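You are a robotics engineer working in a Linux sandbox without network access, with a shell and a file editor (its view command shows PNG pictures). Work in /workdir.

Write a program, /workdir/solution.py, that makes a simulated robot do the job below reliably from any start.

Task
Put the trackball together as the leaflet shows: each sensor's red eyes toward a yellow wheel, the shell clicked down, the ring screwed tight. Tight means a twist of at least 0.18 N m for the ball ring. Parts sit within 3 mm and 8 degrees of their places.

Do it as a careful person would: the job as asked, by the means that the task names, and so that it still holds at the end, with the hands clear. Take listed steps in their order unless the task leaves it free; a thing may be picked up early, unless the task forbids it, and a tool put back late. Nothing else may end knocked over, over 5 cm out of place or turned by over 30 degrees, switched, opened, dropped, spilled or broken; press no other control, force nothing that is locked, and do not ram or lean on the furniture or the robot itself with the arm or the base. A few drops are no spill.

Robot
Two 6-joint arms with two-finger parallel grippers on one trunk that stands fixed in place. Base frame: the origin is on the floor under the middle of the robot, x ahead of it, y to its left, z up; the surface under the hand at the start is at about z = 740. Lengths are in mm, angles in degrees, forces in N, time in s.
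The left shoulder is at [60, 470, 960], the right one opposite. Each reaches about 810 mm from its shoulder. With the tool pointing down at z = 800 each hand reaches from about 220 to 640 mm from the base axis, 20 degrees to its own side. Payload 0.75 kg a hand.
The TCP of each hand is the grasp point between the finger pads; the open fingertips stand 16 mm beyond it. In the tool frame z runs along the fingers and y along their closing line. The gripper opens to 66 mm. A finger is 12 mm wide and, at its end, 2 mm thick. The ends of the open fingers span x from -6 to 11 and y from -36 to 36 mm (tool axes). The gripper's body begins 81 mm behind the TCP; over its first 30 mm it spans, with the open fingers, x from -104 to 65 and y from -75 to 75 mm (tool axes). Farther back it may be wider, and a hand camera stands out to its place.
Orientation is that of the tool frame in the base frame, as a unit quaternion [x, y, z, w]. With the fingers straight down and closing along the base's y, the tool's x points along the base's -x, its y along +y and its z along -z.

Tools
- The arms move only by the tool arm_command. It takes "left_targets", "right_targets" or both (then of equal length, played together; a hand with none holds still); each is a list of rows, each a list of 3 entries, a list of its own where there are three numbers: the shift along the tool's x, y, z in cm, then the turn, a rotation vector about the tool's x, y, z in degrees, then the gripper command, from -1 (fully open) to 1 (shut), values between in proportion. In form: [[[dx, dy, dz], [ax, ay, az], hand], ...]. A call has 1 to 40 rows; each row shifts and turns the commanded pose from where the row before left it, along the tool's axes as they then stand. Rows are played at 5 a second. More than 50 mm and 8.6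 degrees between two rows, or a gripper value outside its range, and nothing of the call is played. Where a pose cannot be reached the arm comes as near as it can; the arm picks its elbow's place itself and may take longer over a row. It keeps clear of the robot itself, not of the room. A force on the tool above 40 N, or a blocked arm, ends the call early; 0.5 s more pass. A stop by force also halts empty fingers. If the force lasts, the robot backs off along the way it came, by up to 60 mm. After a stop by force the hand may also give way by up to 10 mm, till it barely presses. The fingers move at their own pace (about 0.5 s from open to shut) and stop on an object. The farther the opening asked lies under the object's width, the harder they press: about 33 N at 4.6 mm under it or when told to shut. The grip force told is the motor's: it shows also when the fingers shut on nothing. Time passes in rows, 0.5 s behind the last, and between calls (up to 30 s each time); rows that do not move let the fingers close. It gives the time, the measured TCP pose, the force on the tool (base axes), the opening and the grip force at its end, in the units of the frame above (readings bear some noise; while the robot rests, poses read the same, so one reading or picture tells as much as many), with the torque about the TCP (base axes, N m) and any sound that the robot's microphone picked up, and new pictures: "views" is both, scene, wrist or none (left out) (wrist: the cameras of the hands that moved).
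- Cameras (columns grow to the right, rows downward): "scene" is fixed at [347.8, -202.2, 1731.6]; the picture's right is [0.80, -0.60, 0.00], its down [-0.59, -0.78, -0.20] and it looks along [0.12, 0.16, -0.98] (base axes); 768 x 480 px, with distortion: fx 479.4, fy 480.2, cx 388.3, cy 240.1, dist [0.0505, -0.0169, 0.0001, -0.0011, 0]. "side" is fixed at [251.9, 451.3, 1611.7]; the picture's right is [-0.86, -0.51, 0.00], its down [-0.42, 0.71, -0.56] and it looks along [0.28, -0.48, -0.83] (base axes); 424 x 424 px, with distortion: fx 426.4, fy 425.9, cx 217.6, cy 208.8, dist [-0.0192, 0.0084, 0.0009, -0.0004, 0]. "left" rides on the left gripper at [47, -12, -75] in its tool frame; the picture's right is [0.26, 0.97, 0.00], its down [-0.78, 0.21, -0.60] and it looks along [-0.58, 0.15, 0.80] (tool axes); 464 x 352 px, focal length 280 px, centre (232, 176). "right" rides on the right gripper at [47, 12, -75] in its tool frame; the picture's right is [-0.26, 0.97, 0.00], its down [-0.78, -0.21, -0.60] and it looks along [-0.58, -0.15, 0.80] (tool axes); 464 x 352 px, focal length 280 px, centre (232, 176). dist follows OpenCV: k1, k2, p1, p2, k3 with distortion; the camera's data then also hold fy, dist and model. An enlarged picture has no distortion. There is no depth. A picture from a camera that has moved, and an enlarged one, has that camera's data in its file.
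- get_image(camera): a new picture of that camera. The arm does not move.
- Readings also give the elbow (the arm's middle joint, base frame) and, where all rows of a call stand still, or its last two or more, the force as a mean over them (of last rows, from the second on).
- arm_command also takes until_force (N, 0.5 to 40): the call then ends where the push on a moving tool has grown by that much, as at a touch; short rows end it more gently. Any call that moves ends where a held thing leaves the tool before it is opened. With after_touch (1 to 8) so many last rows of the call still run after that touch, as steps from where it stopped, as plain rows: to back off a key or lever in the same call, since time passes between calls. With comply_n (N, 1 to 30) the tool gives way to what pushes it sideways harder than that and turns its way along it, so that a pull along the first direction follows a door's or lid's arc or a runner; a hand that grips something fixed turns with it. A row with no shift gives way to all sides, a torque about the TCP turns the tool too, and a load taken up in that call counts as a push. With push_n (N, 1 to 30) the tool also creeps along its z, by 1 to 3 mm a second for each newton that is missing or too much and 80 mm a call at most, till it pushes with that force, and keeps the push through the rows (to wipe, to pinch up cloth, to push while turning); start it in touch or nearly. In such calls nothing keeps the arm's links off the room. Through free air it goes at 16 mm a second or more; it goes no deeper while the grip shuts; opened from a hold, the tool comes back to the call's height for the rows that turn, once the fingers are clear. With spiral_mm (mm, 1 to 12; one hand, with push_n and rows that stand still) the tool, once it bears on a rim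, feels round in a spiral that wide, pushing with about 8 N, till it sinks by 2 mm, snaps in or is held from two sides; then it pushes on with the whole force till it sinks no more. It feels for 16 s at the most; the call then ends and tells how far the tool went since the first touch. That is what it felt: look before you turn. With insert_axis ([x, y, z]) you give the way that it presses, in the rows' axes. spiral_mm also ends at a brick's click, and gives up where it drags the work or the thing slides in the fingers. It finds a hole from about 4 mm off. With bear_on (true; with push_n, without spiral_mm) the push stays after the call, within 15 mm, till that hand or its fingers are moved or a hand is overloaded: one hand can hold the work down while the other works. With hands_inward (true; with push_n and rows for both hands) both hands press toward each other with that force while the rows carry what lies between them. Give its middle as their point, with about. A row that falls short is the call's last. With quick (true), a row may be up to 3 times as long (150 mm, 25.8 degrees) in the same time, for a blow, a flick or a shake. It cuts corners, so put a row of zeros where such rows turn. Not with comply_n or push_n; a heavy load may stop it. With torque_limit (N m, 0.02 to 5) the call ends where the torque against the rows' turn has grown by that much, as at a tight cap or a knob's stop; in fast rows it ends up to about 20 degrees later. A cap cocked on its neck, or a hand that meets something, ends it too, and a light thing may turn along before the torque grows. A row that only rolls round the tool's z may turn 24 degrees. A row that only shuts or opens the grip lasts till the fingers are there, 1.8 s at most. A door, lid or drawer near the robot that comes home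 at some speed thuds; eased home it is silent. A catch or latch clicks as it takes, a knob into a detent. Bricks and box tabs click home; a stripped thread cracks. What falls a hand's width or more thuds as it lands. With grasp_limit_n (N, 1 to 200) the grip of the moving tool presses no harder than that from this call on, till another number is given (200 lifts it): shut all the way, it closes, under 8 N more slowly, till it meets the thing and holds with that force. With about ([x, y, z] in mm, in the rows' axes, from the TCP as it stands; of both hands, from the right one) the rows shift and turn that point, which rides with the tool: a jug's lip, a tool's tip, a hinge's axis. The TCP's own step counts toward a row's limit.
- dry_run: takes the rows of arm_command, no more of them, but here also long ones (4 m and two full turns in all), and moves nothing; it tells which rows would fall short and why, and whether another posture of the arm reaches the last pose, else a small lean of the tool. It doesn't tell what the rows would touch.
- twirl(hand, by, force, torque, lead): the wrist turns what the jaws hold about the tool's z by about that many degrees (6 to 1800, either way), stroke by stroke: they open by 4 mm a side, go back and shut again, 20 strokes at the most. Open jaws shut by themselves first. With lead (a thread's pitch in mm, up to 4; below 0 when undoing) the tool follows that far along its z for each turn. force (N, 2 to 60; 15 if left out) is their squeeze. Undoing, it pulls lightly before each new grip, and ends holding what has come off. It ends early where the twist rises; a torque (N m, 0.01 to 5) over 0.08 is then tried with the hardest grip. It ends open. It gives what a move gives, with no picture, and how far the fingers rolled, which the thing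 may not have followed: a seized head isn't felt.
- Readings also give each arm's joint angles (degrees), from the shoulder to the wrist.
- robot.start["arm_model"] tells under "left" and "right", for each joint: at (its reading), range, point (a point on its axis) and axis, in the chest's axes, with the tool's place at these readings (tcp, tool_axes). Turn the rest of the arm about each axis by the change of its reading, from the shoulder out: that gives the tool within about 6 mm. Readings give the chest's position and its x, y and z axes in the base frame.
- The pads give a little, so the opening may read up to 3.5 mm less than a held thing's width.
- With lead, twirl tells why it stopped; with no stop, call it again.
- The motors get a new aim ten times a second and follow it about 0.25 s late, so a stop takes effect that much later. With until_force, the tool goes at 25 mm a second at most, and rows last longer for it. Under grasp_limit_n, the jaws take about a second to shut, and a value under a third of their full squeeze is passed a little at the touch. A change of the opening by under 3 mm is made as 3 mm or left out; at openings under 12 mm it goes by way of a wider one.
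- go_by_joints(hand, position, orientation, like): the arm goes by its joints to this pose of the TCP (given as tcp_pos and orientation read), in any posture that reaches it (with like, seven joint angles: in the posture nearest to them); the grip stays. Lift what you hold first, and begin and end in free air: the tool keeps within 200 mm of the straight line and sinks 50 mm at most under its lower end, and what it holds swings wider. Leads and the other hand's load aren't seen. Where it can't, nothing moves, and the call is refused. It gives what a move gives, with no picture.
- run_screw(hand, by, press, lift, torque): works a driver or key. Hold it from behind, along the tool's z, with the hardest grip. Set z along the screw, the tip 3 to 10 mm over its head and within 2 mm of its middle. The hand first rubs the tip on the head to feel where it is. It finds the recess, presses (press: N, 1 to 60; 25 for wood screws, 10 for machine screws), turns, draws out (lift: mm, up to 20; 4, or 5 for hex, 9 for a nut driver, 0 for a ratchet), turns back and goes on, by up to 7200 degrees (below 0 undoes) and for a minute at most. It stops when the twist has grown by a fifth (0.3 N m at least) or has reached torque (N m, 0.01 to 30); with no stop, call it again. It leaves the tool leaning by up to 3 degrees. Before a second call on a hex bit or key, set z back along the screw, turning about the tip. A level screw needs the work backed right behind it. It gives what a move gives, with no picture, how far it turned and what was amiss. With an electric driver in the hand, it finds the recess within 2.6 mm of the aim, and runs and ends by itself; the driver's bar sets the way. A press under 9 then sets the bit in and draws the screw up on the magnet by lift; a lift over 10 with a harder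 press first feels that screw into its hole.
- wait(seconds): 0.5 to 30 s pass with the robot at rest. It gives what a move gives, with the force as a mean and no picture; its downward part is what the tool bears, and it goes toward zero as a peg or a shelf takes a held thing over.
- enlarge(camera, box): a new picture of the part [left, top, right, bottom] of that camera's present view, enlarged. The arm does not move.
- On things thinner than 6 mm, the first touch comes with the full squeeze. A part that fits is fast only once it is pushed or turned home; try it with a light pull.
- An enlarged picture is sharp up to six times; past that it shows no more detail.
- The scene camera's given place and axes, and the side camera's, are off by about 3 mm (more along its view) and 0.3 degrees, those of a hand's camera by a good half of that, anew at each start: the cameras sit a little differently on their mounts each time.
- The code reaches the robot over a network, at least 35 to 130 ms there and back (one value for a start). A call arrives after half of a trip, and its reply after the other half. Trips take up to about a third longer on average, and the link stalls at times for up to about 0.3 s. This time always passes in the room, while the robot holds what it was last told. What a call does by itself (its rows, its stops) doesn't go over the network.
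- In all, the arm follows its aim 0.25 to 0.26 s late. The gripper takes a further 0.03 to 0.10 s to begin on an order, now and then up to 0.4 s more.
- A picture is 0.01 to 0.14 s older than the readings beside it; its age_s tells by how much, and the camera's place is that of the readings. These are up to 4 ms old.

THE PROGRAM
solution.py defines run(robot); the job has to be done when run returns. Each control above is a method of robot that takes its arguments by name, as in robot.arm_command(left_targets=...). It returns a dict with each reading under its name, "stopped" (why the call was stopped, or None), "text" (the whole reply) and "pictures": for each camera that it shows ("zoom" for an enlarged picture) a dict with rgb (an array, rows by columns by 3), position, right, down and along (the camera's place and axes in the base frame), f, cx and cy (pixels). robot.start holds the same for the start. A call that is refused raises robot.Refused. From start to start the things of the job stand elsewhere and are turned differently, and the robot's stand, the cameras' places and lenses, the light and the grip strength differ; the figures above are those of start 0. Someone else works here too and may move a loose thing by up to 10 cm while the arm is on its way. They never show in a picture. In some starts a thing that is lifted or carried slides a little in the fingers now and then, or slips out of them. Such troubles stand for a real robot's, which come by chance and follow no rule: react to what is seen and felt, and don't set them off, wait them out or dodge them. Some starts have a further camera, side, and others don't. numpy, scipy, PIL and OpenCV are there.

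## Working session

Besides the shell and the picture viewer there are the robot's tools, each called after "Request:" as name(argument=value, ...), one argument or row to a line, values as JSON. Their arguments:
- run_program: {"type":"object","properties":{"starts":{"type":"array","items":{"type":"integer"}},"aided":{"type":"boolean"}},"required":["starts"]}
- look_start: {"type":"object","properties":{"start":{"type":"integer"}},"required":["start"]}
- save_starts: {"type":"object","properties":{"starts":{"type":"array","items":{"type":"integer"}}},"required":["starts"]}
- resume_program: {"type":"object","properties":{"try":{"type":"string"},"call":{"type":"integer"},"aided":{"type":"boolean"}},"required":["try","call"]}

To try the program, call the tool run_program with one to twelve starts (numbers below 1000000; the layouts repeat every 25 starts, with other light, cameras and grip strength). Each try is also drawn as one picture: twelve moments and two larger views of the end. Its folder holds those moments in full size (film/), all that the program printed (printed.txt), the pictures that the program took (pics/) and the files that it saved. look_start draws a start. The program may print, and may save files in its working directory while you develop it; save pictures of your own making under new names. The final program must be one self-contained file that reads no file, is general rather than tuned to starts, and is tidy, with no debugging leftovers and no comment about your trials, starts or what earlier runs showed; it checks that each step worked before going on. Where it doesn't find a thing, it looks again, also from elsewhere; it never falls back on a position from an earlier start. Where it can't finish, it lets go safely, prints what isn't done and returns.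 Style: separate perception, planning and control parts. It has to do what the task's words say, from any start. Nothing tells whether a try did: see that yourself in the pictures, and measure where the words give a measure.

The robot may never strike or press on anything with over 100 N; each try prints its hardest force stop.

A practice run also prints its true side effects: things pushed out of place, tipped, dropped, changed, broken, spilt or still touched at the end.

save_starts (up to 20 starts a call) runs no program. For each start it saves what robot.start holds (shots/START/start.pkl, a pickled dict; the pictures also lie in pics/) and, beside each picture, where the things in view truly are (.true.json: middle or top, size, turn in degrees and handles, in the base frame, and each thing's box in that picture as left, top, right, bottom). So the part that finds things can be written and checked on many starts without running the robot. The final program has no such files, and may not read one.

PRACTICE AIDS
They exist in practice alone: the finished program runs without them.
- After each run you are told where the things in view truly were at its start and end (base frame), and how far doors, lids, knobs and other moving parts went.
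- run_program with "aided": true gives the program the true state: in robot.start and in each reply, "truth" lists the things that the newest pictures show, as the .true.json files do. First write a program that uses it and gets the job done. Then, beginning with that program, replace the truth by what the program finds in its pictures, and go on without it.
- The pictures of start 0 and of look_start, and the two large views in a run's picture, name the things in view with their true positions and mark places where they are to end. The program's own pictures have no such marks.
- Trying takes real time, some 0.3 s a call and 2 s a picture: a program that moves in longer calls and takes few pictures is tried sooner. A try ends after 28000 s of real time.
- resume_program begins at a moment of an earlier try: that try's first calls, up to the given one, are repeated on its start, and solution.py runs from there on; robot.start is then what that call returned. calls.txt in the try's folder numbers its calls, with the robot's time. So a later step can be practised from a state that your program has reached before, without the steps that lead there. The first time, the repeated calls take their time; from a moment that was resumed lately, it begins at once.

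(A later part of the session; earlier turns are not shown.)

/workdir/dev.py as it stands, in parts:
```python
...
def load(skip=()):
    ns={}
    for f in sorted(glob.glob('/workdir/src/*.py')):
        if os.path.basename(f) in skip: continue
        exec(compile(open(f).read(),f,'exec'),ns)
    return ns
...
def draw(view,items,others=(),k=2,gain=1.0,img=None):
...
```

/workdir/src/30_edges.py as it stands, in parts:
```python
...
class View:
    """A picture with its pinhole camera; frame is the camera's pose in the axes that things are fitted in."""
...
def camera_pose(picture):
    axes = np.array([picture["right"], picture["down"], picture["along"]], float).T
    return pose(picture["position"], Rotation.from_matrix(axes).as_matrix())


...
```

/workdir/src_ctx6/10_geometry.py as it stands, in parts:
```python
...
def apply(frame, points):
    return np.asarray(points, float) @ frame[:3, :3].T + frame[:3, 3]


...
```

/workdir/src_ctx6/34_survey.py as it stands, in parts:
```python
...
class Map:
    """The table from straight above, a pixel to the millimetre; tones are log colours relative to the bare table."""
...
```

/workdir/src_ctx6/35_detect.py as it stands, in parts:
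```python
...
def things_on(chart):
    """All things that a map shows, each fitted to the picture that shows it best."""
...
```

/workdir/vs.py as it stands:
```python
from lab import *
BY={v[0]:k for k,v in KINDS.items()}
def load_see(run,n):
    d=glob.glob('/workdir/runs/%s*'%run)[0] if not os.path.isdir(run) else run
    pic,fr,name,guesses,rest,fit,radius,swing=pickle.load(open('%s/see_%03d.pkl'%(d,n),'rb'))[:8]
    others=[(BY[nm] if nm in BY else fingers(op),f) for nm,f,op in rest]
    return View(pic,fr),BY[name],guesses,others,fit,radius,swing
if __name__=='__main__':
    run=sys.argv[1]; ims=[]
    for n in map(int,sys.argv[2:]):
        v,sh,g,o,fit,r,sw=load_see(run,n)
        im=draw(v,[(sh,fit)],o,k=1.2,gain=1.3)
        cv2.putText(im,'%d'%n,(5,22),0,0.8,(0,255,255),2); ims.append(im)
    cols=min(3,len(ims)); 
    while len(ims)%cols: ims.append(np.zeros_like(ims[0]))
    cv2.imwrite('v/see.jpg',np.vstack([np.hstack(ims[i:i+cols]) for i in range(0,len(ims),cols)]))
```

View /workdir/v/see.jpg

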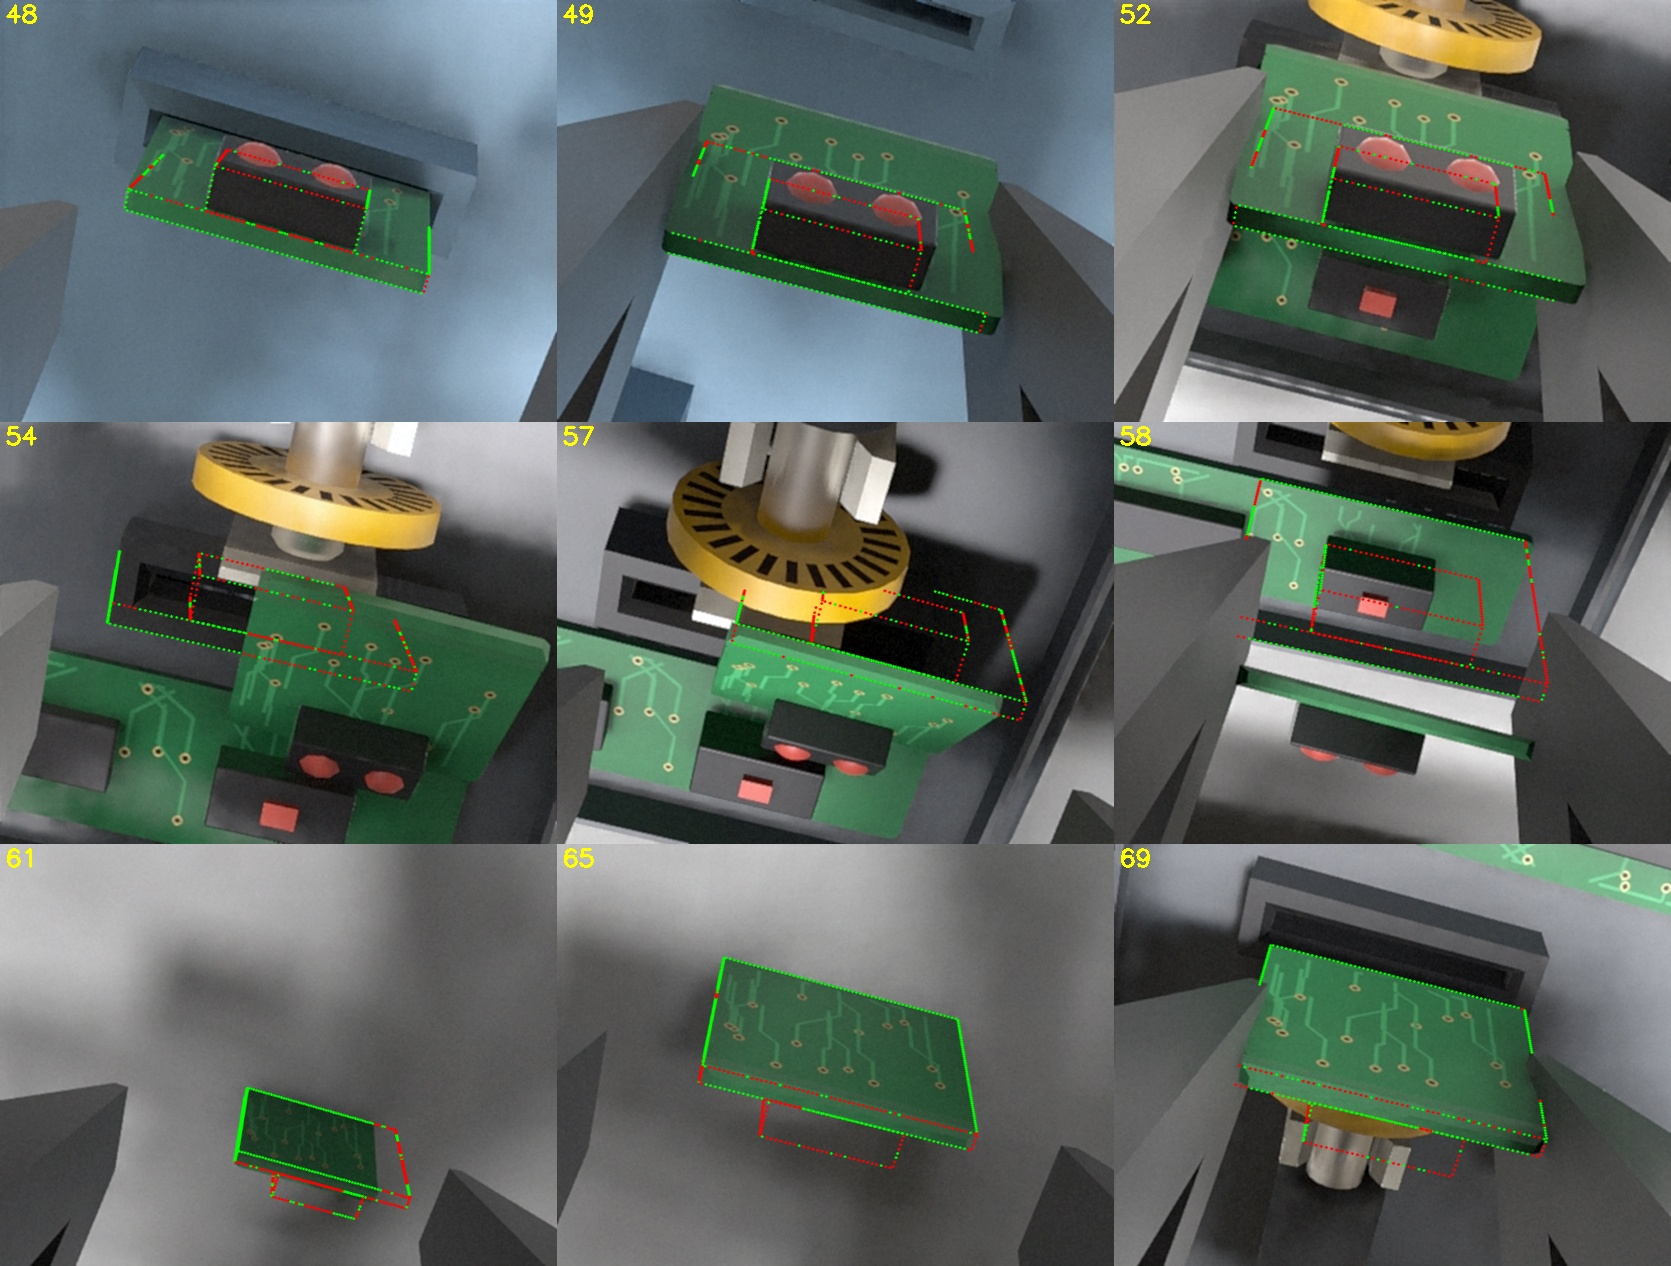

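```bash
cd /workdir; export OMP_NUM_THREADS=1 OPENBLAS_NUM_THREADS=1; for s in 100 105 108 113 119 126; do echo == $s; grep -e sensor -e ' down ' -e ' at ' -e Setback runs/041_start$s/printed.txt | grep -v survey | sed -n '/sensor/,$p' | cut -c1-125 | head -22; done
```

```text
== 100
 269   see#31 sensor r18 s0.74 l0.81 /8 n313 (2.31 1.18 0.25 | 0.9 1.0 -0.3)
 269 pick sensor left [547.2 170.7 762.2 | -1.0 0.9 yaw -90.3] cost 5 w 24.0 36 prog 1 tilt 1
 271   see#32 sensor r6 s0.77 l0.76 /3 n289 (-0.05 0.20 0.37 | -0.2 0.9 0.2)
 285    at (-0.51 0.95 -0.49 | -0.2 -0.1 0.2)
 290   see#33 sensor r5 s0.79 l0.81 /2 n308 (0.35 -0.15 0.18 | -0.7 1.9 0.4)
 290 seat sensor left
 302   see#36 sensor r5 s0.76 l0.78 /4 n311 (0.27 0.16 -0.74 | 1.2 -3.0 -0.6)
 312    down (-0.53 1.55 5.86 | 0.5 0.3 -0.0)
 313   see#38 sensor r5 s0.74 l0.78 /4 n294 (-0.24 -0.10 -0.06 | -0.7 1.0 0.4)
 325    down (-0.35 -0.19 -1.26 | 0.1 0.3 0.1)
 330   see#40 sensor r4 s0.63 l0.78 /4 n262 (1.08 0.12 -0.49 | 0.0 2.9 -0.1)
 340   see#42 sensor r18 s0.87 l0.87 /8 n268 (3.58 0.22 -1.47 | 0.4 5.3 0.6)
 340 pick sensor left [473.2 169.4 760.5 | -5.3 0.5 yaw -89.4] cost 2 w 24.0 36 prog 1 tilt 5
 343   see#43 sensor r6 s0.74 l0.95 /3 n269 (-0.23 0.06 0.99 | 0.1 -1.2 -0.2)
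 351    at (0.07 -0.12 -0.07 | -0.2 -0.2 -0.1)
 355   see#44 sensor r5 s0.92 l0.93 /2 n294 (1.59 0.31 -0.08 | 0.1 -1.2 0.6)
 355 seat sensor left
 365   see#47 sensor r5 s0.92 l0.95 /4 n297 (-0.30 -0.06 0.36 | -0.2 0.6 -0.2)
 385    down (0.94 0.67 -1.71 | 0.3 -0.2 -0.2)
 390   see#49 sensor r4 s0.90 l0.95 /3 n307 (-0.18 0.02 0.39 | 0.4 0.7 -0.4)
 401   see#54 sensor r4 s0.82 l0.74 /4 n300 (-0.40 -0.06 -0.76 | 0.1 4.4 0.1)
 401   see#55 sensor r4 s0.67 l0.71 /4 n295 (0.32 0.60 0.32 | -0.0 1.0 -0.5)
== 105
 387   see#39 sensor r18 s0.91 l0.84 /8 n336 (4.35 2.38 -1.04 | 1.0 2.6 -3.3)
 387 pick sensor left [497.1 144.1 761.0 | -2.7 0.9 yaw -83.3] cost 6 w 24.0 36 prog 1 tilt 3
 389   see#40 sensor r6 s0.83 l0.93 /4 n310 (-0.20 -0.47 1.37 | -0.7 -0.6 -0.6)
 401    at (0.39 0.23 1.66 | -0.1 0.0 0.1)
 405   see#41 sensor r5 s0.92 l0.95 /4 n285 (1.34 0.39 0.27 | 1.5 -1.2 0.8)
 405 seat sensor left
 418   see#44 sensor r5 s0.91 l0.95 /4 n282 (-0.28 -0.05 0.27 | -0.2 0.6 -0.1)
 438    down (0.99 0.12 -1.36 | 0.1 -0.1 0.2)
 443   see#46 sensor r4 s0.87 l0.96 /4 n263 (-0.10 0.21 0.23 | -0.1 1.8 -0.3)
 454   see#48 sensor r18 s0.86 l0.92 /8 n386 (-3.09 -5.70 3.85 | -18.6 3.0 174.9)
 454 pick sensor left [572.1 152.9 765.9 | -12.2 1.5 yaw -83.9] cost 28 w 24.0 36 prog 1 tilt 12
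 457   see#49 sensor r6 s0.61 l0.81 /2 n273 (0.85 0.63 -0.78 | -1.4 -1.3 0.2)
 465    at (-0.24 3.20 0.17 | -0.2 -0.0 0.2)
 470   see#50 sensor r5 s0.62 l0.83 /4 n243 (-0.56 -1.14 -1.63 | -4.7 0.2 2.1)
 470 seat sensor left
 486   see#53 sensor r5 s0.68 l0.82 /4 n252 (0.51 0.01 1.65 | -1.0 0.2 0.3)
 505    down (-0.98 0.93 8.03 | 0.1 0.0 -0.1)
 506   see#55 sensor r5 s0.66 l0.81 /4 n256 (0.02 -0.01 0.05 | 0.1 0.0 0.2)
 517    down (-0.78 0.90 7.90 | -0.1 0.1 -0.2)
 518   see#57 sensor r5 s0.66 l0.81 /4 n257 (0.02 0.00 0.07 | 0.1 0.0 0.1)
 539    down (-0.37 0.36 8.26 | 0.0 0.1 -0.1)
 540   see#59 sensor r5 s0.65 l0.81 /4 n252 (0.03 -0.01 0.09 | 0.1 0.1 0.1)
== 108
 297   see#33 sensor r18 s0.81 l0.83 /8 n353 (1.73 -3.62 -0.53 | -4.3 0.3 177.5)
 297 pick sensor left [458.3 112.3 761.5 | -2.8 0.1 yaw -82.5] cost 6 w 24.0 36 prog 1 tilt 3
 300   see#34 sensor r6 s0.73 l0.72 /3 n326 (-0.14 -0.05 0.35 | 0.0 0.4 -0.1)
 311    at (-1.12 1.18 -0.28 | -0.1 -0.1 0.1)
 316   see#35 sensor r5 s0.73 l0.78 /2 n302 (1.54 0.05 0.86 | -0.2 1.5 0.3)
 316 seat sensor left
 334   see#38 sensor r5 s0.80 l0.76 /2 n324 (0.14 0.01 -0.50 | 0.4 -1.8 -0.3)
 348    down (-0.13 -0.24 -0.01 | -0.1 0.1 -0.2)
 353   see#40 sensor r4 s0.72 l0.80 /3 n299 (1.03 -0.01 -0.64 | -0.0 1.7 -0.1)
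 370   see#42 sensor r18 s0.81 l0.93 /8 n305 (-2.07 3.75 1.18 | 2.6 11.8 -3.1)
 370 pick sensor left [531.3 123.7 763.2 | -11.9 2.3 yaw -82.9] cost 19 w 24.0 36 prog 1 tilt 5
 373   see#43 sensor r6 s0.77 l0.94 /4 n327 (0.27 -0.44 0.13 | -1.8 -1.3 0.4)
 391    at (-0.78 1.37 1.69 | 0.0 -0.1 0.2)
 395   see#44 sensor r5 s0.71 l0.94 /4 n239 (-0.49 -0.66 -0.87 | -0.7 2.6 0.6)
 395 seat sensor left
 408   see#47 sensor r5 s0.77 l0.91 /4 n260 (-0.29 -0.04 1.38 | -1.5 2.3 0.2)
 425    down (0.65 0.67 10.82 | 0.4 -0.2 -0.0)
 426   see#49 sensor r5 s0.76 l0.91 /4 n268 (0.01 -0.34 1.49 | -2.8 0.7 0.3)
Setback: the left hand does not come to rest at its place.
 458 seat sensor left
 473   see#52 sensor r5 s0.77 l0.90 /4 n284 (0.26 -0.02 1.62 | 0.1 0.3 -0.0)
 493    down (0.84 1.47 13.12 | 0.2 -0.2 -0.0)
== 113
 552   see#47 sensor r18 s0.95 l0.88 /8 n356 (1.03 0.60 -0.04 | 0.0 5.0 -0.2)
 552 pick sensor left [476.6 124.0 762.0 | -5.0 0.0 yaw -90.2] cost 7 w 24.0 36 prog 1 tilt 5
 555   see#48 sensor r6 s0.91 l0.95 /2 n344 (-0.02 -0.01 0.52 | -0.1 -0.5 -0.2)
 564    at (0.72 -0.73 1.01 | 0.2 0.4 0.1)
 568   see#49 sensor r5 s0.96 l0.93 /4 n287 (1.32 0.46 -0.37 | 2.7 -1.3 1.3)
 568 seat sensor left
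Setback: the base is not where it was.
 587 seat sensor left
Setback: the base is not where it was.
 613 seat sensor left
Setback: the base is not where it was.
 638 seat sensor left
Setback: the base is not where it was.
 663 seat sensor left
Setback: the base is not where it was.
 688 seat sensor left
Setback: the base is not where it was.
 713 seat sensor left
Setback: the base is not where it was.
 738 seat sensor left
Setback: the base is not where it was.
 763 seat sensor left
== 119
 258   see#32 sensor r18 s0.93 l0.89 /8 n352 (7.95 5.53 -0.93 | 1.2 1.7 -0.6)
 258 pick sensor left [502.8 108.1 761.1 | -1.7 1.2 yaw -80.6] cost 10 w 24.0 36 prog 1 tilt 6
 260   see#33 sensor r6 s0.84 l0.93 /2 n323 (-0.31 -0.10 0.77 | -0.2 -0.4 -0.3)
 267    at (2.69 -1.69 -0.22 | 0.1 0.3 0.1)
 271   see#34 sensor r5 s0.94 l0.96 /4 n304 (3.65 0.06 -1.61 | -1.8 -0.8 0.7)
 271 seat sensor left
 288   see#37 sensor r5 s0.91 l0.96 /4 n299 (-0.54 -0.23 0.86 | 0.2 0.1 -0.1)
 299    down (0.28 0.20 -1.06 | -0.0 -0.2 0.1)
 304   see#39 sensor r4 s0.86 l0.96 /4 n305 (0.02 -0.00 0.38 | 0.5 0.2 -0.3)
 320   see#41 sensor r18 s0.92 l0.85 /8 n328 (6.44 3.64 1.04 | 0.8 3.5 -1.1)
 320 pick sensor left [573.7 121.3 763.0 | -3.5 0.8 yaw -81.1] cost 28 w 24.0 36 prog 1 tilt 16
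 323   see#42 sensor r6 s0.87 l0.87 /2 n312 (-0.23 -0.10 0.49 | -1.0 1.1 -0.6)
 331    at (1.29 -0.15 0.41 | -0.1 0.2 0.2)
Setback: the sensor does not come free.
 372   see#45 sensor r18 s0.91 l0.86 /8 n323 (2.90 3.01 0.94 | -0.5 7.2 -2.2)
 372 pick sensor left [568.5 122.7 762.9 | -7.2 -0.6 yaw -82.3] cost 27 w 24.0 36 prog 1 tilt 13
 375   see#46 sensor r6 s0.83 l0.89 /2 n298 (0.44 0.29 0.28 | 0.1 -0.2 -0.1)
 385    at (0.49 -3.00 -0.26 | 0.2 0.2 0.1)
 390   see#47 sensor r5 s0.89 l0.95 /4 n284 (1.92 0.32 -0.15 | -0.8 -9.8 2.5)
 390 seat sensor left
 401   see#50 sensor r5 s0.86 l0.94 /4 n298 (-0.79 -0.20 0.48 | -0.7 2.0 -0.5)
 414    down (0.49 0.78 -1.27 | 0.1 0.2 -0.1)
== 126
 327   see#36 sensor r18 s0.76 l0.80 /8 n326 (-0.63 -1.83 -0.50 | 0.3 2.6 -0.6)
 327 pick sensor left [509.2 173.6 761.5 | -2.6 0.3 yaw -90.6] cost 6 w 24.0 36 prog 1 tilt 3
 330   see#37 sensor r6 s0.76 l0.78 /3 n326 (0.13 0.19 0.22 | 0.2 0.4 -0.1)
 340    at (0.85 -0.45 -0.53 | 0.0 0.2 0.1)
 344   see#38 sensor r5 s0.81 l0.80 /3 n305 (-1.37 -0.23 -0.24 | -1.3 2.7 0.3)
 344 seat sensor left
 354   see#41 sensor r5 s0.77 l0.71 /4 n287 (0.10 0.11 -3.05 | 0.8 -0.3 -0.1)
 361    down (-0.11 0.76 5.02 | 0.2 -0.1 0.2)
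 362   see#43 sensor r5 s0.78 l0.72 /4 n299 (0.03 0.09 -0.32 | 0.2 -0.8 -0.1)
 370    down (2.53 1.39 7.21 | 0.3 -0.4 0.0)
 371   see#45 sensor r5 s0.79 l0.76 /4 n298 (-0.44 -0.23 -0.52 | -0.6 0.9 0.3)
 380    down (2.34 1.39 6.40 | 0.3 -0.3 -0.1)
 381   see#47 sensor r5 s0.80 l0.72 /4 n299 (-0.06 -0.04 -0.11 | -0.1 0.0 0.0)
 393    down (-0.65 0.26 -1.63 | 0.3 -0.2 -0.3)
 398   see#49 sensor r4 s0.74 l0.82 /4 n278 (0.25 -0.32 -0.81 | -0.1 -0.1 -0.7)
 414   see#51 sensor r18 s0.95 l0.88 /8 n293 (1.50 -1.13 -0.48 | 0.2 5.6 -0.0)
 414 pick sensor left [436.9 171.5 761.5 | -5.6 0.2 yaw -90.0] cost 3 w 24.0 36 prog 1 tilt 6
 417   see#52 sensor r6 s0.92 l0.95 /3 n349 (-0.29 -0.23 0.51 | -0.1 -0.8 -0.4)
 427    at (-1.10 0.08 -0.37 | -0.3 -0.1 0.1)
 431   see#53 sensor r5 s0.93 l0.93 /2 n293 (0.12 0.36 -1.60 | 1.4 -1.1 1.0)
 431 seat sensor left
 444   see#56 sensor r5 s0.89 l0.96 /4 n283 (-0.27 -0.10 0.37 | -0.3 0.5 -0.1)
```

```bash
cd /workdir; export OMP_NUM_THREADS=1 OPENBLAS_NUM_THREADS=1; cat > vm.py <<'E'
# several runs' looks: python vm.py 041_start105:48 041_start108:42 ...
from vs import *
ims=[]
for a in sys.argv[1:]:
    run,ns=a.split(':')
    for n in map(int,ns.split(',')):
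        v,sh,g,o,fit,r,sw=load_see(run,n)
        im=draw(v,[(sh,fit)],o,k=0.9,gain=1.3)
        cv2.putText(im,'%s:%d'%(run.split('start')[-1],n),(5,22),0,0.7,(0,255,255),2); ims.append(im)
cols=min(4,len(ims))
while len(ims)%cols: ims.append(np.zeros_like(ims[0]))
cv2.imwrite('v/see.jpg',np.vstack([np.hstack(ims[i:i+cols]) for i in range(0,len(ims),cols)]))
E
python vm.py 041_start105:48,49,50,53 041_start108:42,43,44,47 041_start126:37,38,41,47 041_start100:33,36,44,47
```

```text
(no output)
```

View /workdir/v/see.jpg

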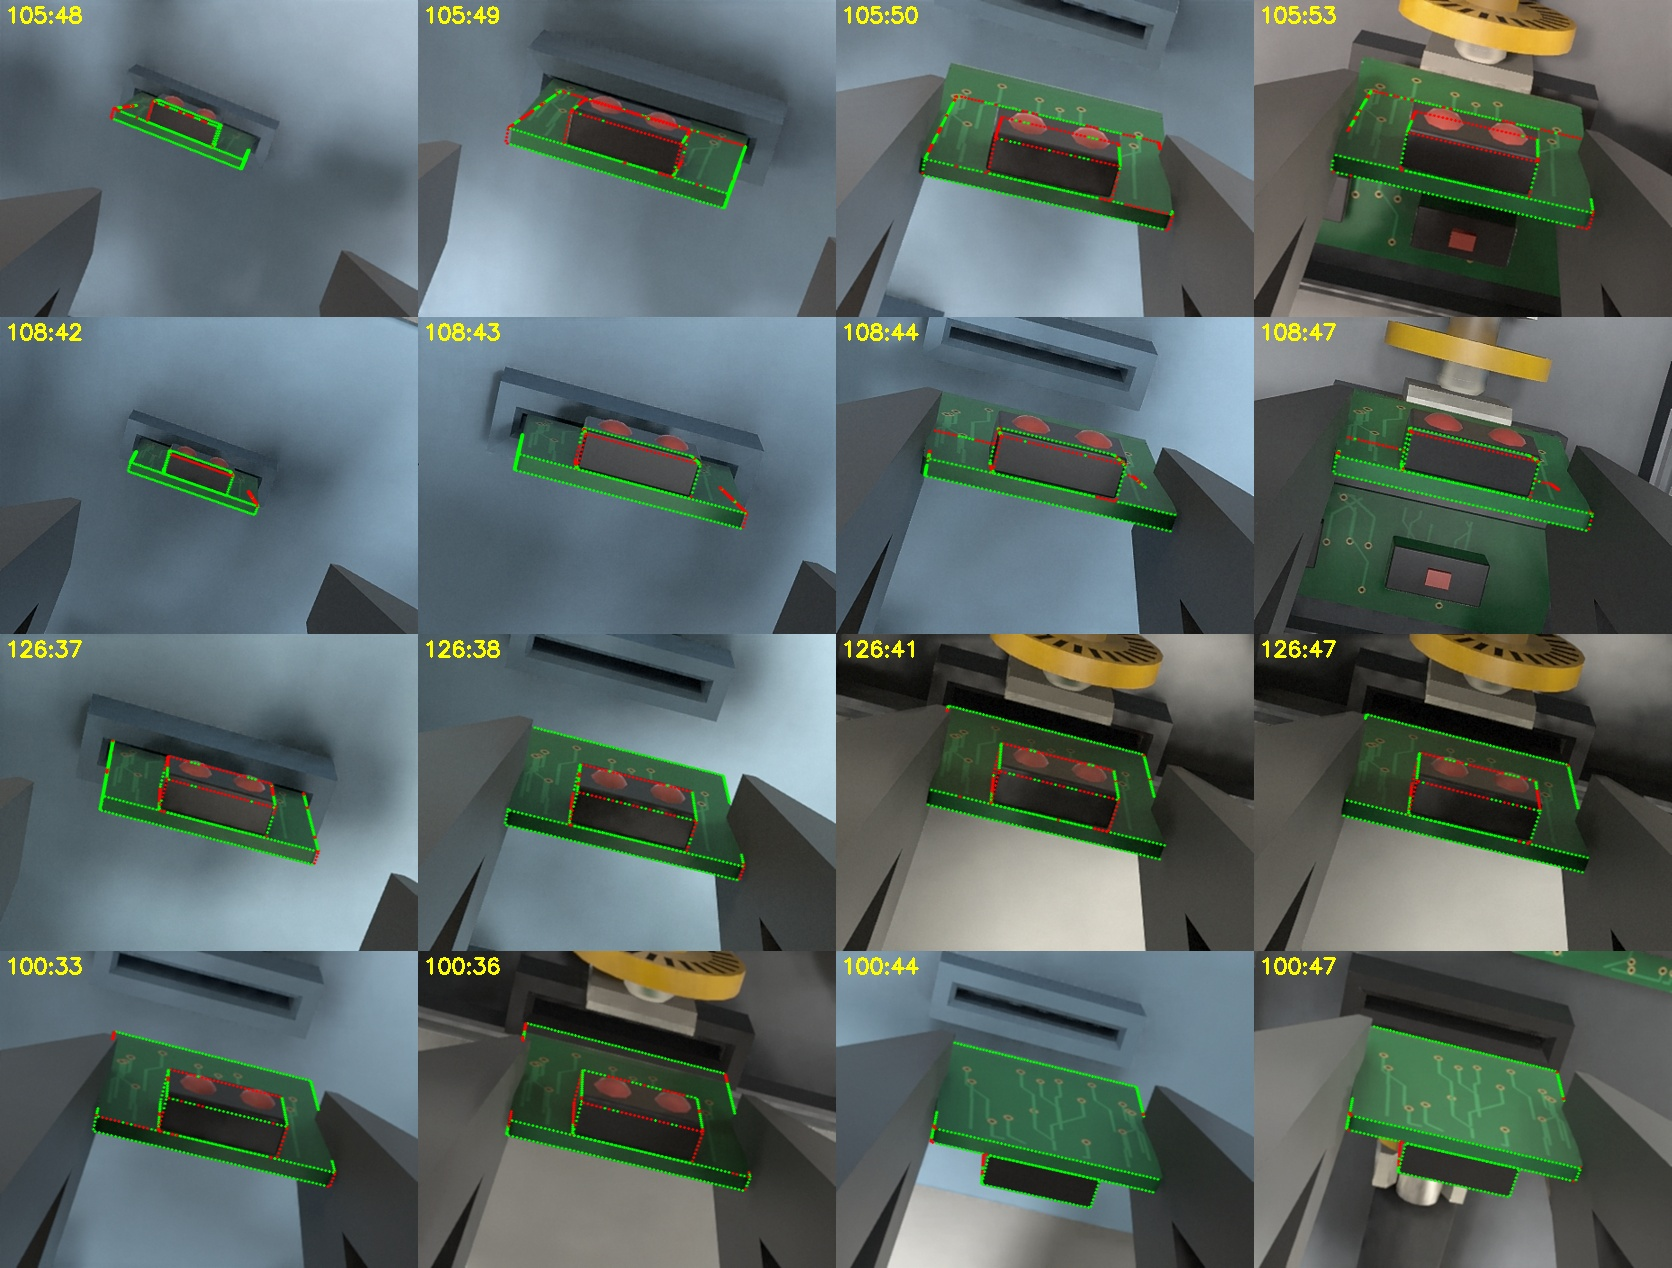

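```bash
cd /workdir; export OMP_NUM_THREADS=1 OPENBLAS_NUM_THREADS=1; sed -n '/see#47/,/see#51/p' runs/041_start113/printed.txt | cut -c1-200; sed -n '/see#41/,/see#45/p' runs/041_start119/printed.txt | cut -c1-160;  python vm.py 041_start113:47,48,49,50 041_start119:41,42,45,47
```

```text
 552   see#47 sensor r18 s0.95 l0.88 /8 n356 (1.03 0.60 -0.04 | 0.0 5.0 -0.2)
 552 pick sensor left [476.6 124.0 762.0 | -5.0 0.0 yaw -90.2] cost 7 w 24.0 36 prog 1 tilt 5
 555   see#48 sensor r6 s0.91 l0.95 /2 n344 (-0.02 -0.01 0.52 | -0.1 -0.5 -0.2)
 559    settled 2 (0.12 -0.10 0.40 | -0.1 0.1 0.0)
 561       sink (1.04 -0.23 -9.62 | 0.1 0.3 0.0) lag 1.1 [ 0.8 -0.4  3. ]
 562       sink (0.19 0.26 -7.04 | -0.2 0.1 0.0) lag 2.4 [ 0.3 -1.2  2.6]
 564       sink (0.72 -0.73 1.01 | 0.2 0.4 0.1) lag -1.6 [-5.   4.   1.8]
 564    at (0.72 -0.73 1.01 | 0.2 0.4 0.1)
 565    width 22.7
 568   see#49 sensor r5 s0.96 l0.93 /4 n287 (1.32 0.46 -0.37 | 2.7 -1.3 1.3)
 568 seat sensor left
 578   see#50 base r12 s0.40 l0.36 /4 n171 (-0.85 -0.59 0.52 | 0.7 0.0 0.3)
 578   see#51 base r30 s0.40 l0.32 /6 n165 (-0.73 -0.68 0.73 | 0.8 0.0 0.2)
 320   see#41 sensor r18 s0.92 l0.85 /8 n328 (6.44 3.64 1.04 | 0.8 3.5 -1.1)
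 320 pick sensor left [573.7 121.3 763.0 | -3.5 0.8 yaw -81.1] cost 28 w 24.0 36 prog 1 tilt 16
 323   see#42 sensor r6 s0.87 l0.87 /2 n312 (-0.23 -0.10 0.49 | -1.0 1.1 -0.6)
 325    settled 1 (0.32 -0.04 -0.65 | -0.2 0.1 0.2)
 326       sink (-1.00 -0.61 -9.90 | -0.0 0.2 0.3) lag 0.3 [-11.3   7.5   1.2]
 328       sink (-1.12 0.91 -6.99 | -0.3 -0.0 0.2) lag 1.5 [-3.9  2.3  1.9]
 330       sink (-0.31 0.81 -3.06 | -0.3 -0.0 0.3) lag 1.5 [-7.5  4.6  3. ]
 331       sink (1.29 -0.15 0.41 | -0.1 0.2 0.2) lag 0.8 [-12.3   7.    2.5]
 331    at (1.29 -0.15 0.41 | -0.1 0.2 0.2)
 332    width 23.2
Setback: the sensor does not come free.
 351 survey scene shell(490 -177 748;76) base(308 41 740;98) leaflet(695 -55 740;-97) roller (529 170 740;-82) shell h(515 -247 740;-90) ball(562 -292 769;-83) 
 361   see#43 base r30 s0.82 l0.70 /5 n372 (-4.88 -6.65 0.34 | -0.2 0.3 -0.3)
 361    base [310.9 38.8 740.0 | 0.0 0.0 yaw 97.7] [-0.65 -1.29  1.52  2.44 -0.72  1.6 ]
 372   see#44 roller holder r16 s0.90 l0.94 /1 n407 (5.69 -0.24 0.06 | -0.4 -0.1 0.1)
 372   see#45 sensor r18 s0.91 l0.86 /8 n323 (2.90 3.01 0.94 | -0.5 7.2 -2.2)
```

View /workdir/v/see.jpg

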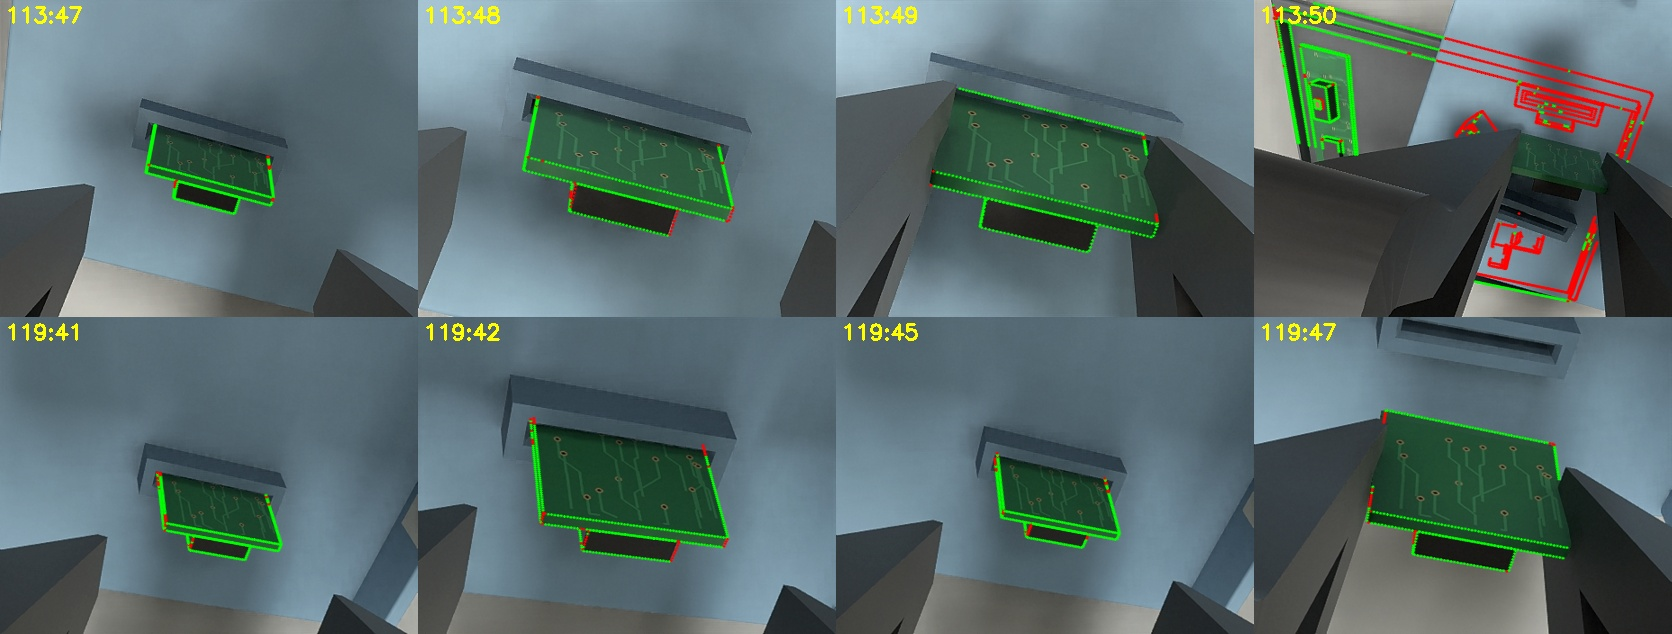

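```bash
cd /workdir; export OMP_NUM_THREADS=1 OPENBLAS_NUM_THREADS=1; python - <<'E'
from vs import *
ims=[]
for run,n in (('041_start113',48),('041_start113',49),('041_start113',50),('041_start113',51)):
    v=load_see(run,n)[0]
    im=cv2.resize(np.clip(v.rgb[...,::-1]*1.7,0,255).astype(np.uint8),None,fx=1.6,fy=1.6,interpolation=cv2.INTER_CUBIC); ims.append(im)
cv2.imwrite('v/see.jpg',np.vstack([np.hstack(ims[:2]),np.hstack(ims[2:])]))
E
grep -n -E '^ *[0-9]+' runs/041_start113/calls.txt | awk '{print}' | grep -E ' 5(6[0-9]|7[0-9])\.' | cut -c1-220 | head -20
```

```text
327:327 561.2 s arm_command
328:328 562.8 s arm_command
329:329 564.4 s arm_command
330:330 565.8 s arm_command
331:331 568.8 s arm_command
332:332 568.8 s enlarge
333:333 571.5 s arm_command
334:334 575.9 s arm_command
335:335 578.3 s arm_command
336:336 578.4 s enlarge
337:337 579.1 s enlarge
```

View /workdir/v/see.jpg

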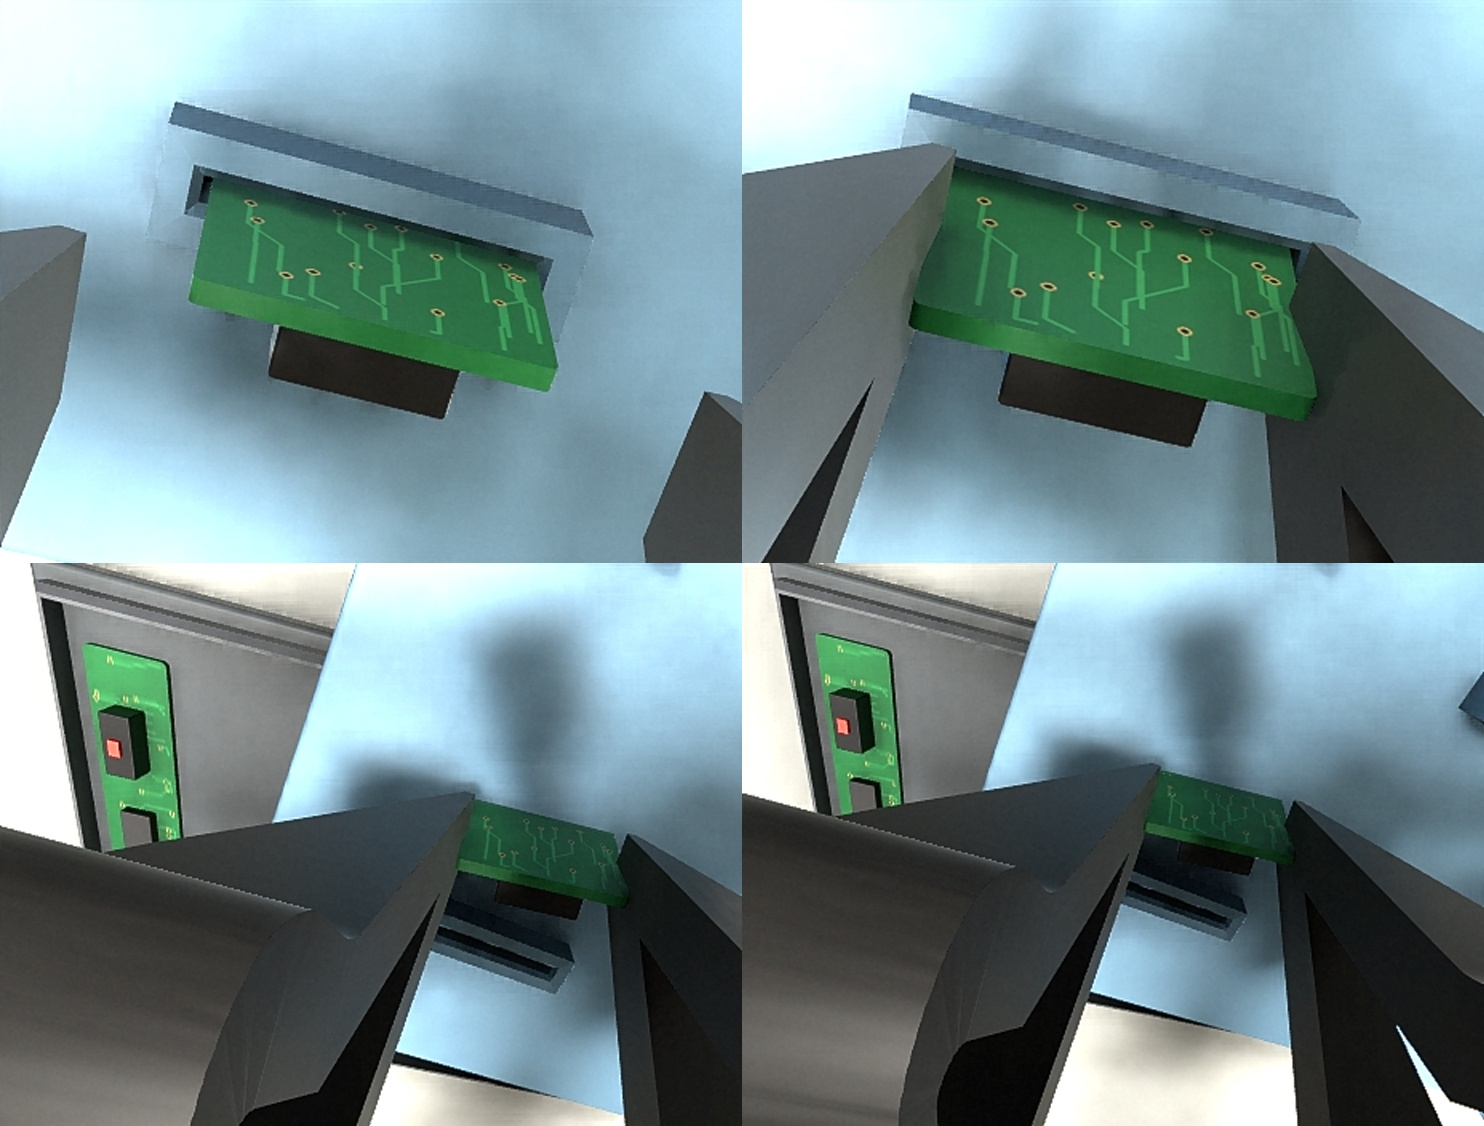

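```bash
cd /workdir; cat sv.py | head -40; cat td.py | head -50; grep survey runs/041_start117/printed.txt | head -4 | cut -c1-420; grep survey runs/041_start126/printed.txt | cut -c1-420 | head -6; ls runs/041_start117 | grep -v see_; ls runs/041_start117/pics | head -30
```

```text
from lab import *
def load_sv(s):
    d=pickle.load(open(glob.glob(f'/workdir/runs/03[012]_start{s}/survey.pkl')[0],'rb'))
    T=json.load(open(f'/workdir/shots/{s}/pics/000_scene.true.json'))['things']
    T=list(d['truth'])
    for f in glob.glob(f'/workdir/shots/{s}/pics/*.true.json'):
        T+=[t for t in json.load(open(f))['things'] if not any(t['name']==u['name'] and np.allclose(t['centre'],u['centre'],atol=3) for u in T)]
    return [View(p) for p in d['tiles']],T,d['whole']
if __name__=='__main__':
    ims=[]
    for s in range(25):
        m=Map(load_sv(s)[0]); im=np.ascontiguousarray(m.rgb[::-1,::-1,::-1]).astype(np.uint8); cv2.putText(im,str(s),(10,530),0,2,(0,0,255),4); ims.append(im)
    cv2.imwrite('v/a.png',mont(ims,4,440))
from sv import *
import collections
INV={v:k for k,v in SHAPES.items()}; INV[LEAFLET]='trackball leaflet'
R=collections.defaultdict(list); ims=[]
for s in range(25):
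    V,T,W=load_sv(s); m=Map(V); t0=time.time(); F=things_on(m); dt=time.time()-t0
    im=np.ascontiguousarray(np.clip(np.exp(m.tones)*172-12,0,255).astype(np.uint8)[...,::-1])
    b=[t for t in T if t['name']=='trackball base'][0]; e=[f for f in F if f.shape is BASE][0].place[:2]-b['centre'][:2]
    for f in F:
        c=apply(f.frame,f.shape.corners); cv2.polylines(im,[cv2.convexHull((c[:,1::-1]-(-520,176)).round().astype(np.int32))],True,(0,0,255),2)
        tt=[t for t in T if t['name']==INV[f.shape]]
        if f.shape is LEAFLET: R['leaflet'].append('%d:%.2f'%(s,f.score)); continue
        t=min(tt,key=lambda t:np.hypot(*(t['centre'][:2]-f.place[:2]))); d=np.hypot(*(t['centre'][:2]+e-f.place[:2])); dy=wrap(heading(f.frame[:3,0])-t['yaw'])
        if f.shape in(BALL,RING): dy=0
        if f.shape is IDLER: dy=wrap(2*dy)/2
        R[KINDS[f.shape][0]].append('%d:%.2f'%(s,f.score)+('!' if d>20 else '(%.0f,%.0f)'%(d,dy) if d>5 or abs(dy)>4 else ''))
    ims.append(np.ascontiguousarray(im[::-1,::-1]))
print(dt)
for k,v in R.items(): print(k,len(v),' '.join(v))
cv2.imwrite('v/a.png',mont(ims,5,380))
  10 survey scene base(513 29 740;139) roller (468 217 740;-90) shell h(460 -210 740;-93) ball(501 -321 769;-85) ring(415 -276 750;-110) encoder(562 275 748;98) encoder(358 177 749;67) sensor(502 169 762;-90) sensor(424 169 762;90) idler r(427 -226 756;-174) idler r(620 -89 747;-89) idler r(629 127 746;132)
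  10 survey side shell(400 -136 749;165) base(516 35 739;139) leaflet(620 2 740;-93) roller (472 224 741;-90) shell h(461 -202 740;-94) ball(503 -320 763;-62) ring(417 -267 750;-114) encoder(361 187 751;71) encoder(567 280 746;99) sensor(429 172 762;-110) sensor(503 171 762;-100) idler r(397 245 754;52)
 323 survey scene base(308 48 740;138) roller (468 217 740;-90) shell h(460 -210 740;-93) ball(501 -321 769;-83) ring(415 -276 750;-39) sensor(502 169 762;-90) sensor(424 169 762;-90) idler r(421 -226 756;165) idler r(624 110 746;-92) idler r(620 -91 746;-89)
 323 survey side shell(400 -137 749;165) base(312 56 741;138) leaflet(620 2 740;-93) roller (472 223 740;-90) shell h(464 -209 735;-94) ball(502 -316 766;-58) ring(417 -267 750;-66) sensor(429 174 762;-100) sensor(502 174 762;-100) idler r(397 246 756;-128)
  10 survey scene shell(410 -95 748;-81) base(501 53 740;-100) leaflet(650 -73 740;-79) roller (478 223 739;-90) shell h(465 -158 740;-80) ball(540 -251 768;80) encoder(382 188 749;87) encoder(521 263 755;-89) sensor(436 174 762;-90) sensor(510 174 762;-90) idler r(383 278 747;95)
  10 survey side leaflet(227 116 740;-93) shell h(293 233 736;-90)
 241 survey scene shell(410 -95 748;-81) base(291 41 741;-93) leaflet(650 -73 740;-79) roller (481 222 740;-91) shell h(465 -158 740;-80) ball(540 -251 768;79) sensor(511 173 762;-90) sensor(438 173 762;-90) idler r(382 280 743;95)
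 241 survey side leaflet(227 2 740;-87) shell h(474 194 743;-91) idler r(373 277 749;-56)
 603 survey scene leaflet(650 -73 740;-79) roller (481 222 739;-91) shell h(465 -158 741;-80) idler r(346 -15 746;-161) idler r(225 2 745;177)
 603 survey side leaflet(227 14 740;-87) shell h(473 193 745;-91) idler r(567 321 754;-98)
calls.txt
film
film.png
pics
printed.txt
solution.py
000_left.json
000_left.png
000_right.json
000_right.png
000_scene.json
000_scene.png
000_side.json
000_side.png
002_left.json
002_left.png
004_left.json
004_left.png
008_right.json
008_right.png
010_right.json
010_right.png
012_zoom.json
012_zoom.png
013_zoom.json
013_zoom.png
014_zoom.json
014_zoom.png
015_zoom.json
015_zoom.png
016_zoom.json
016_zoom.png
017_zoom.json
017_zoom.png
018_zoom.json
018_zoom.png
```

```bash
cd /workdir; export OMP_NUM_THREADS=1 OPENBLAS_NUM_THREADS=1; cat > rs.py <<'E'
# surveys out of a run folder
from lab import *
def pic(path):
    j=json.load(open(path[:-4]+'.json')); j['rgb']=cv2.imread(path)[...,::-1].copy(); return j
def surveys(d):
    """list of (time, camera position, views)"""
    calls={int(l.split()[0]):l.split() for l in open(d+'/calls.txt') if l[0].isdigit()}
    out=[]; last=None
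    for p in sorted(glob.glob(d+'/pics/*_zoom.png'),key=lambda p:int(os.path.basename(p).split('_')[0])):
        n=int(os.path.basename(p).split('_')[0]); j=json.load(open(p[:-4]+'.json'))
        if j['position'][2]<1300: last=None; continue
        if last is None or n!=last[0]+1 or j['position']!=last[1]: out.append([float(calls[n][1]) if n in calls else -1,j['position'],[]])
        out[-1][2].append(p); last=(n,j['position'])
    return out
def chart(paths): return Map([View(pic(p)) for p in paths])
def show(m,things=(),raw=False):
    im=np.ascontiguousarray(np.clip(np.exp(m.tones)*140-12,0,255).astype(np.uint8)[...,::-1])
    for f in things:
        c=apply(f.frame,f.shape.corners); cv2.polylines(im,[cv2.convexHull((c[:,1::-1]-(-520,176)).round().astype(np.int32))],True,(0,0,255),1)
    return np.ascontiguousarray(im[::-1,::-1])
if __name__=='__main__':
    ims=[]
    for a in sys.argv[1:]:
        run,ks=a.split(':'); S=surveys('runs/'+run)
        for k in map(int,ks.split(',')):
            m=chart(S[k][2]); im=show(m,things_on(m)); cv2.putText(im,'%s:%d t%d'%(run[-3:],k,S[k][0]),(5,30),0,1,(0,0,255),2); ims.append(cv2.resize(im,None,fx=.8,fy=.8,interpolation=cv2.INTER_AREA))
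    while len(ims)%2: ims.append(ims[0]*0)
    cv2.imwrite('v/a.jpg',np.vstack([np.hstack(ims[i:i+2]) for i in range(0,len(ims),2)]))
E
python rs.py 041_start117:0,1 041_start126:0,1,4,5
```

```text
(no output)
```

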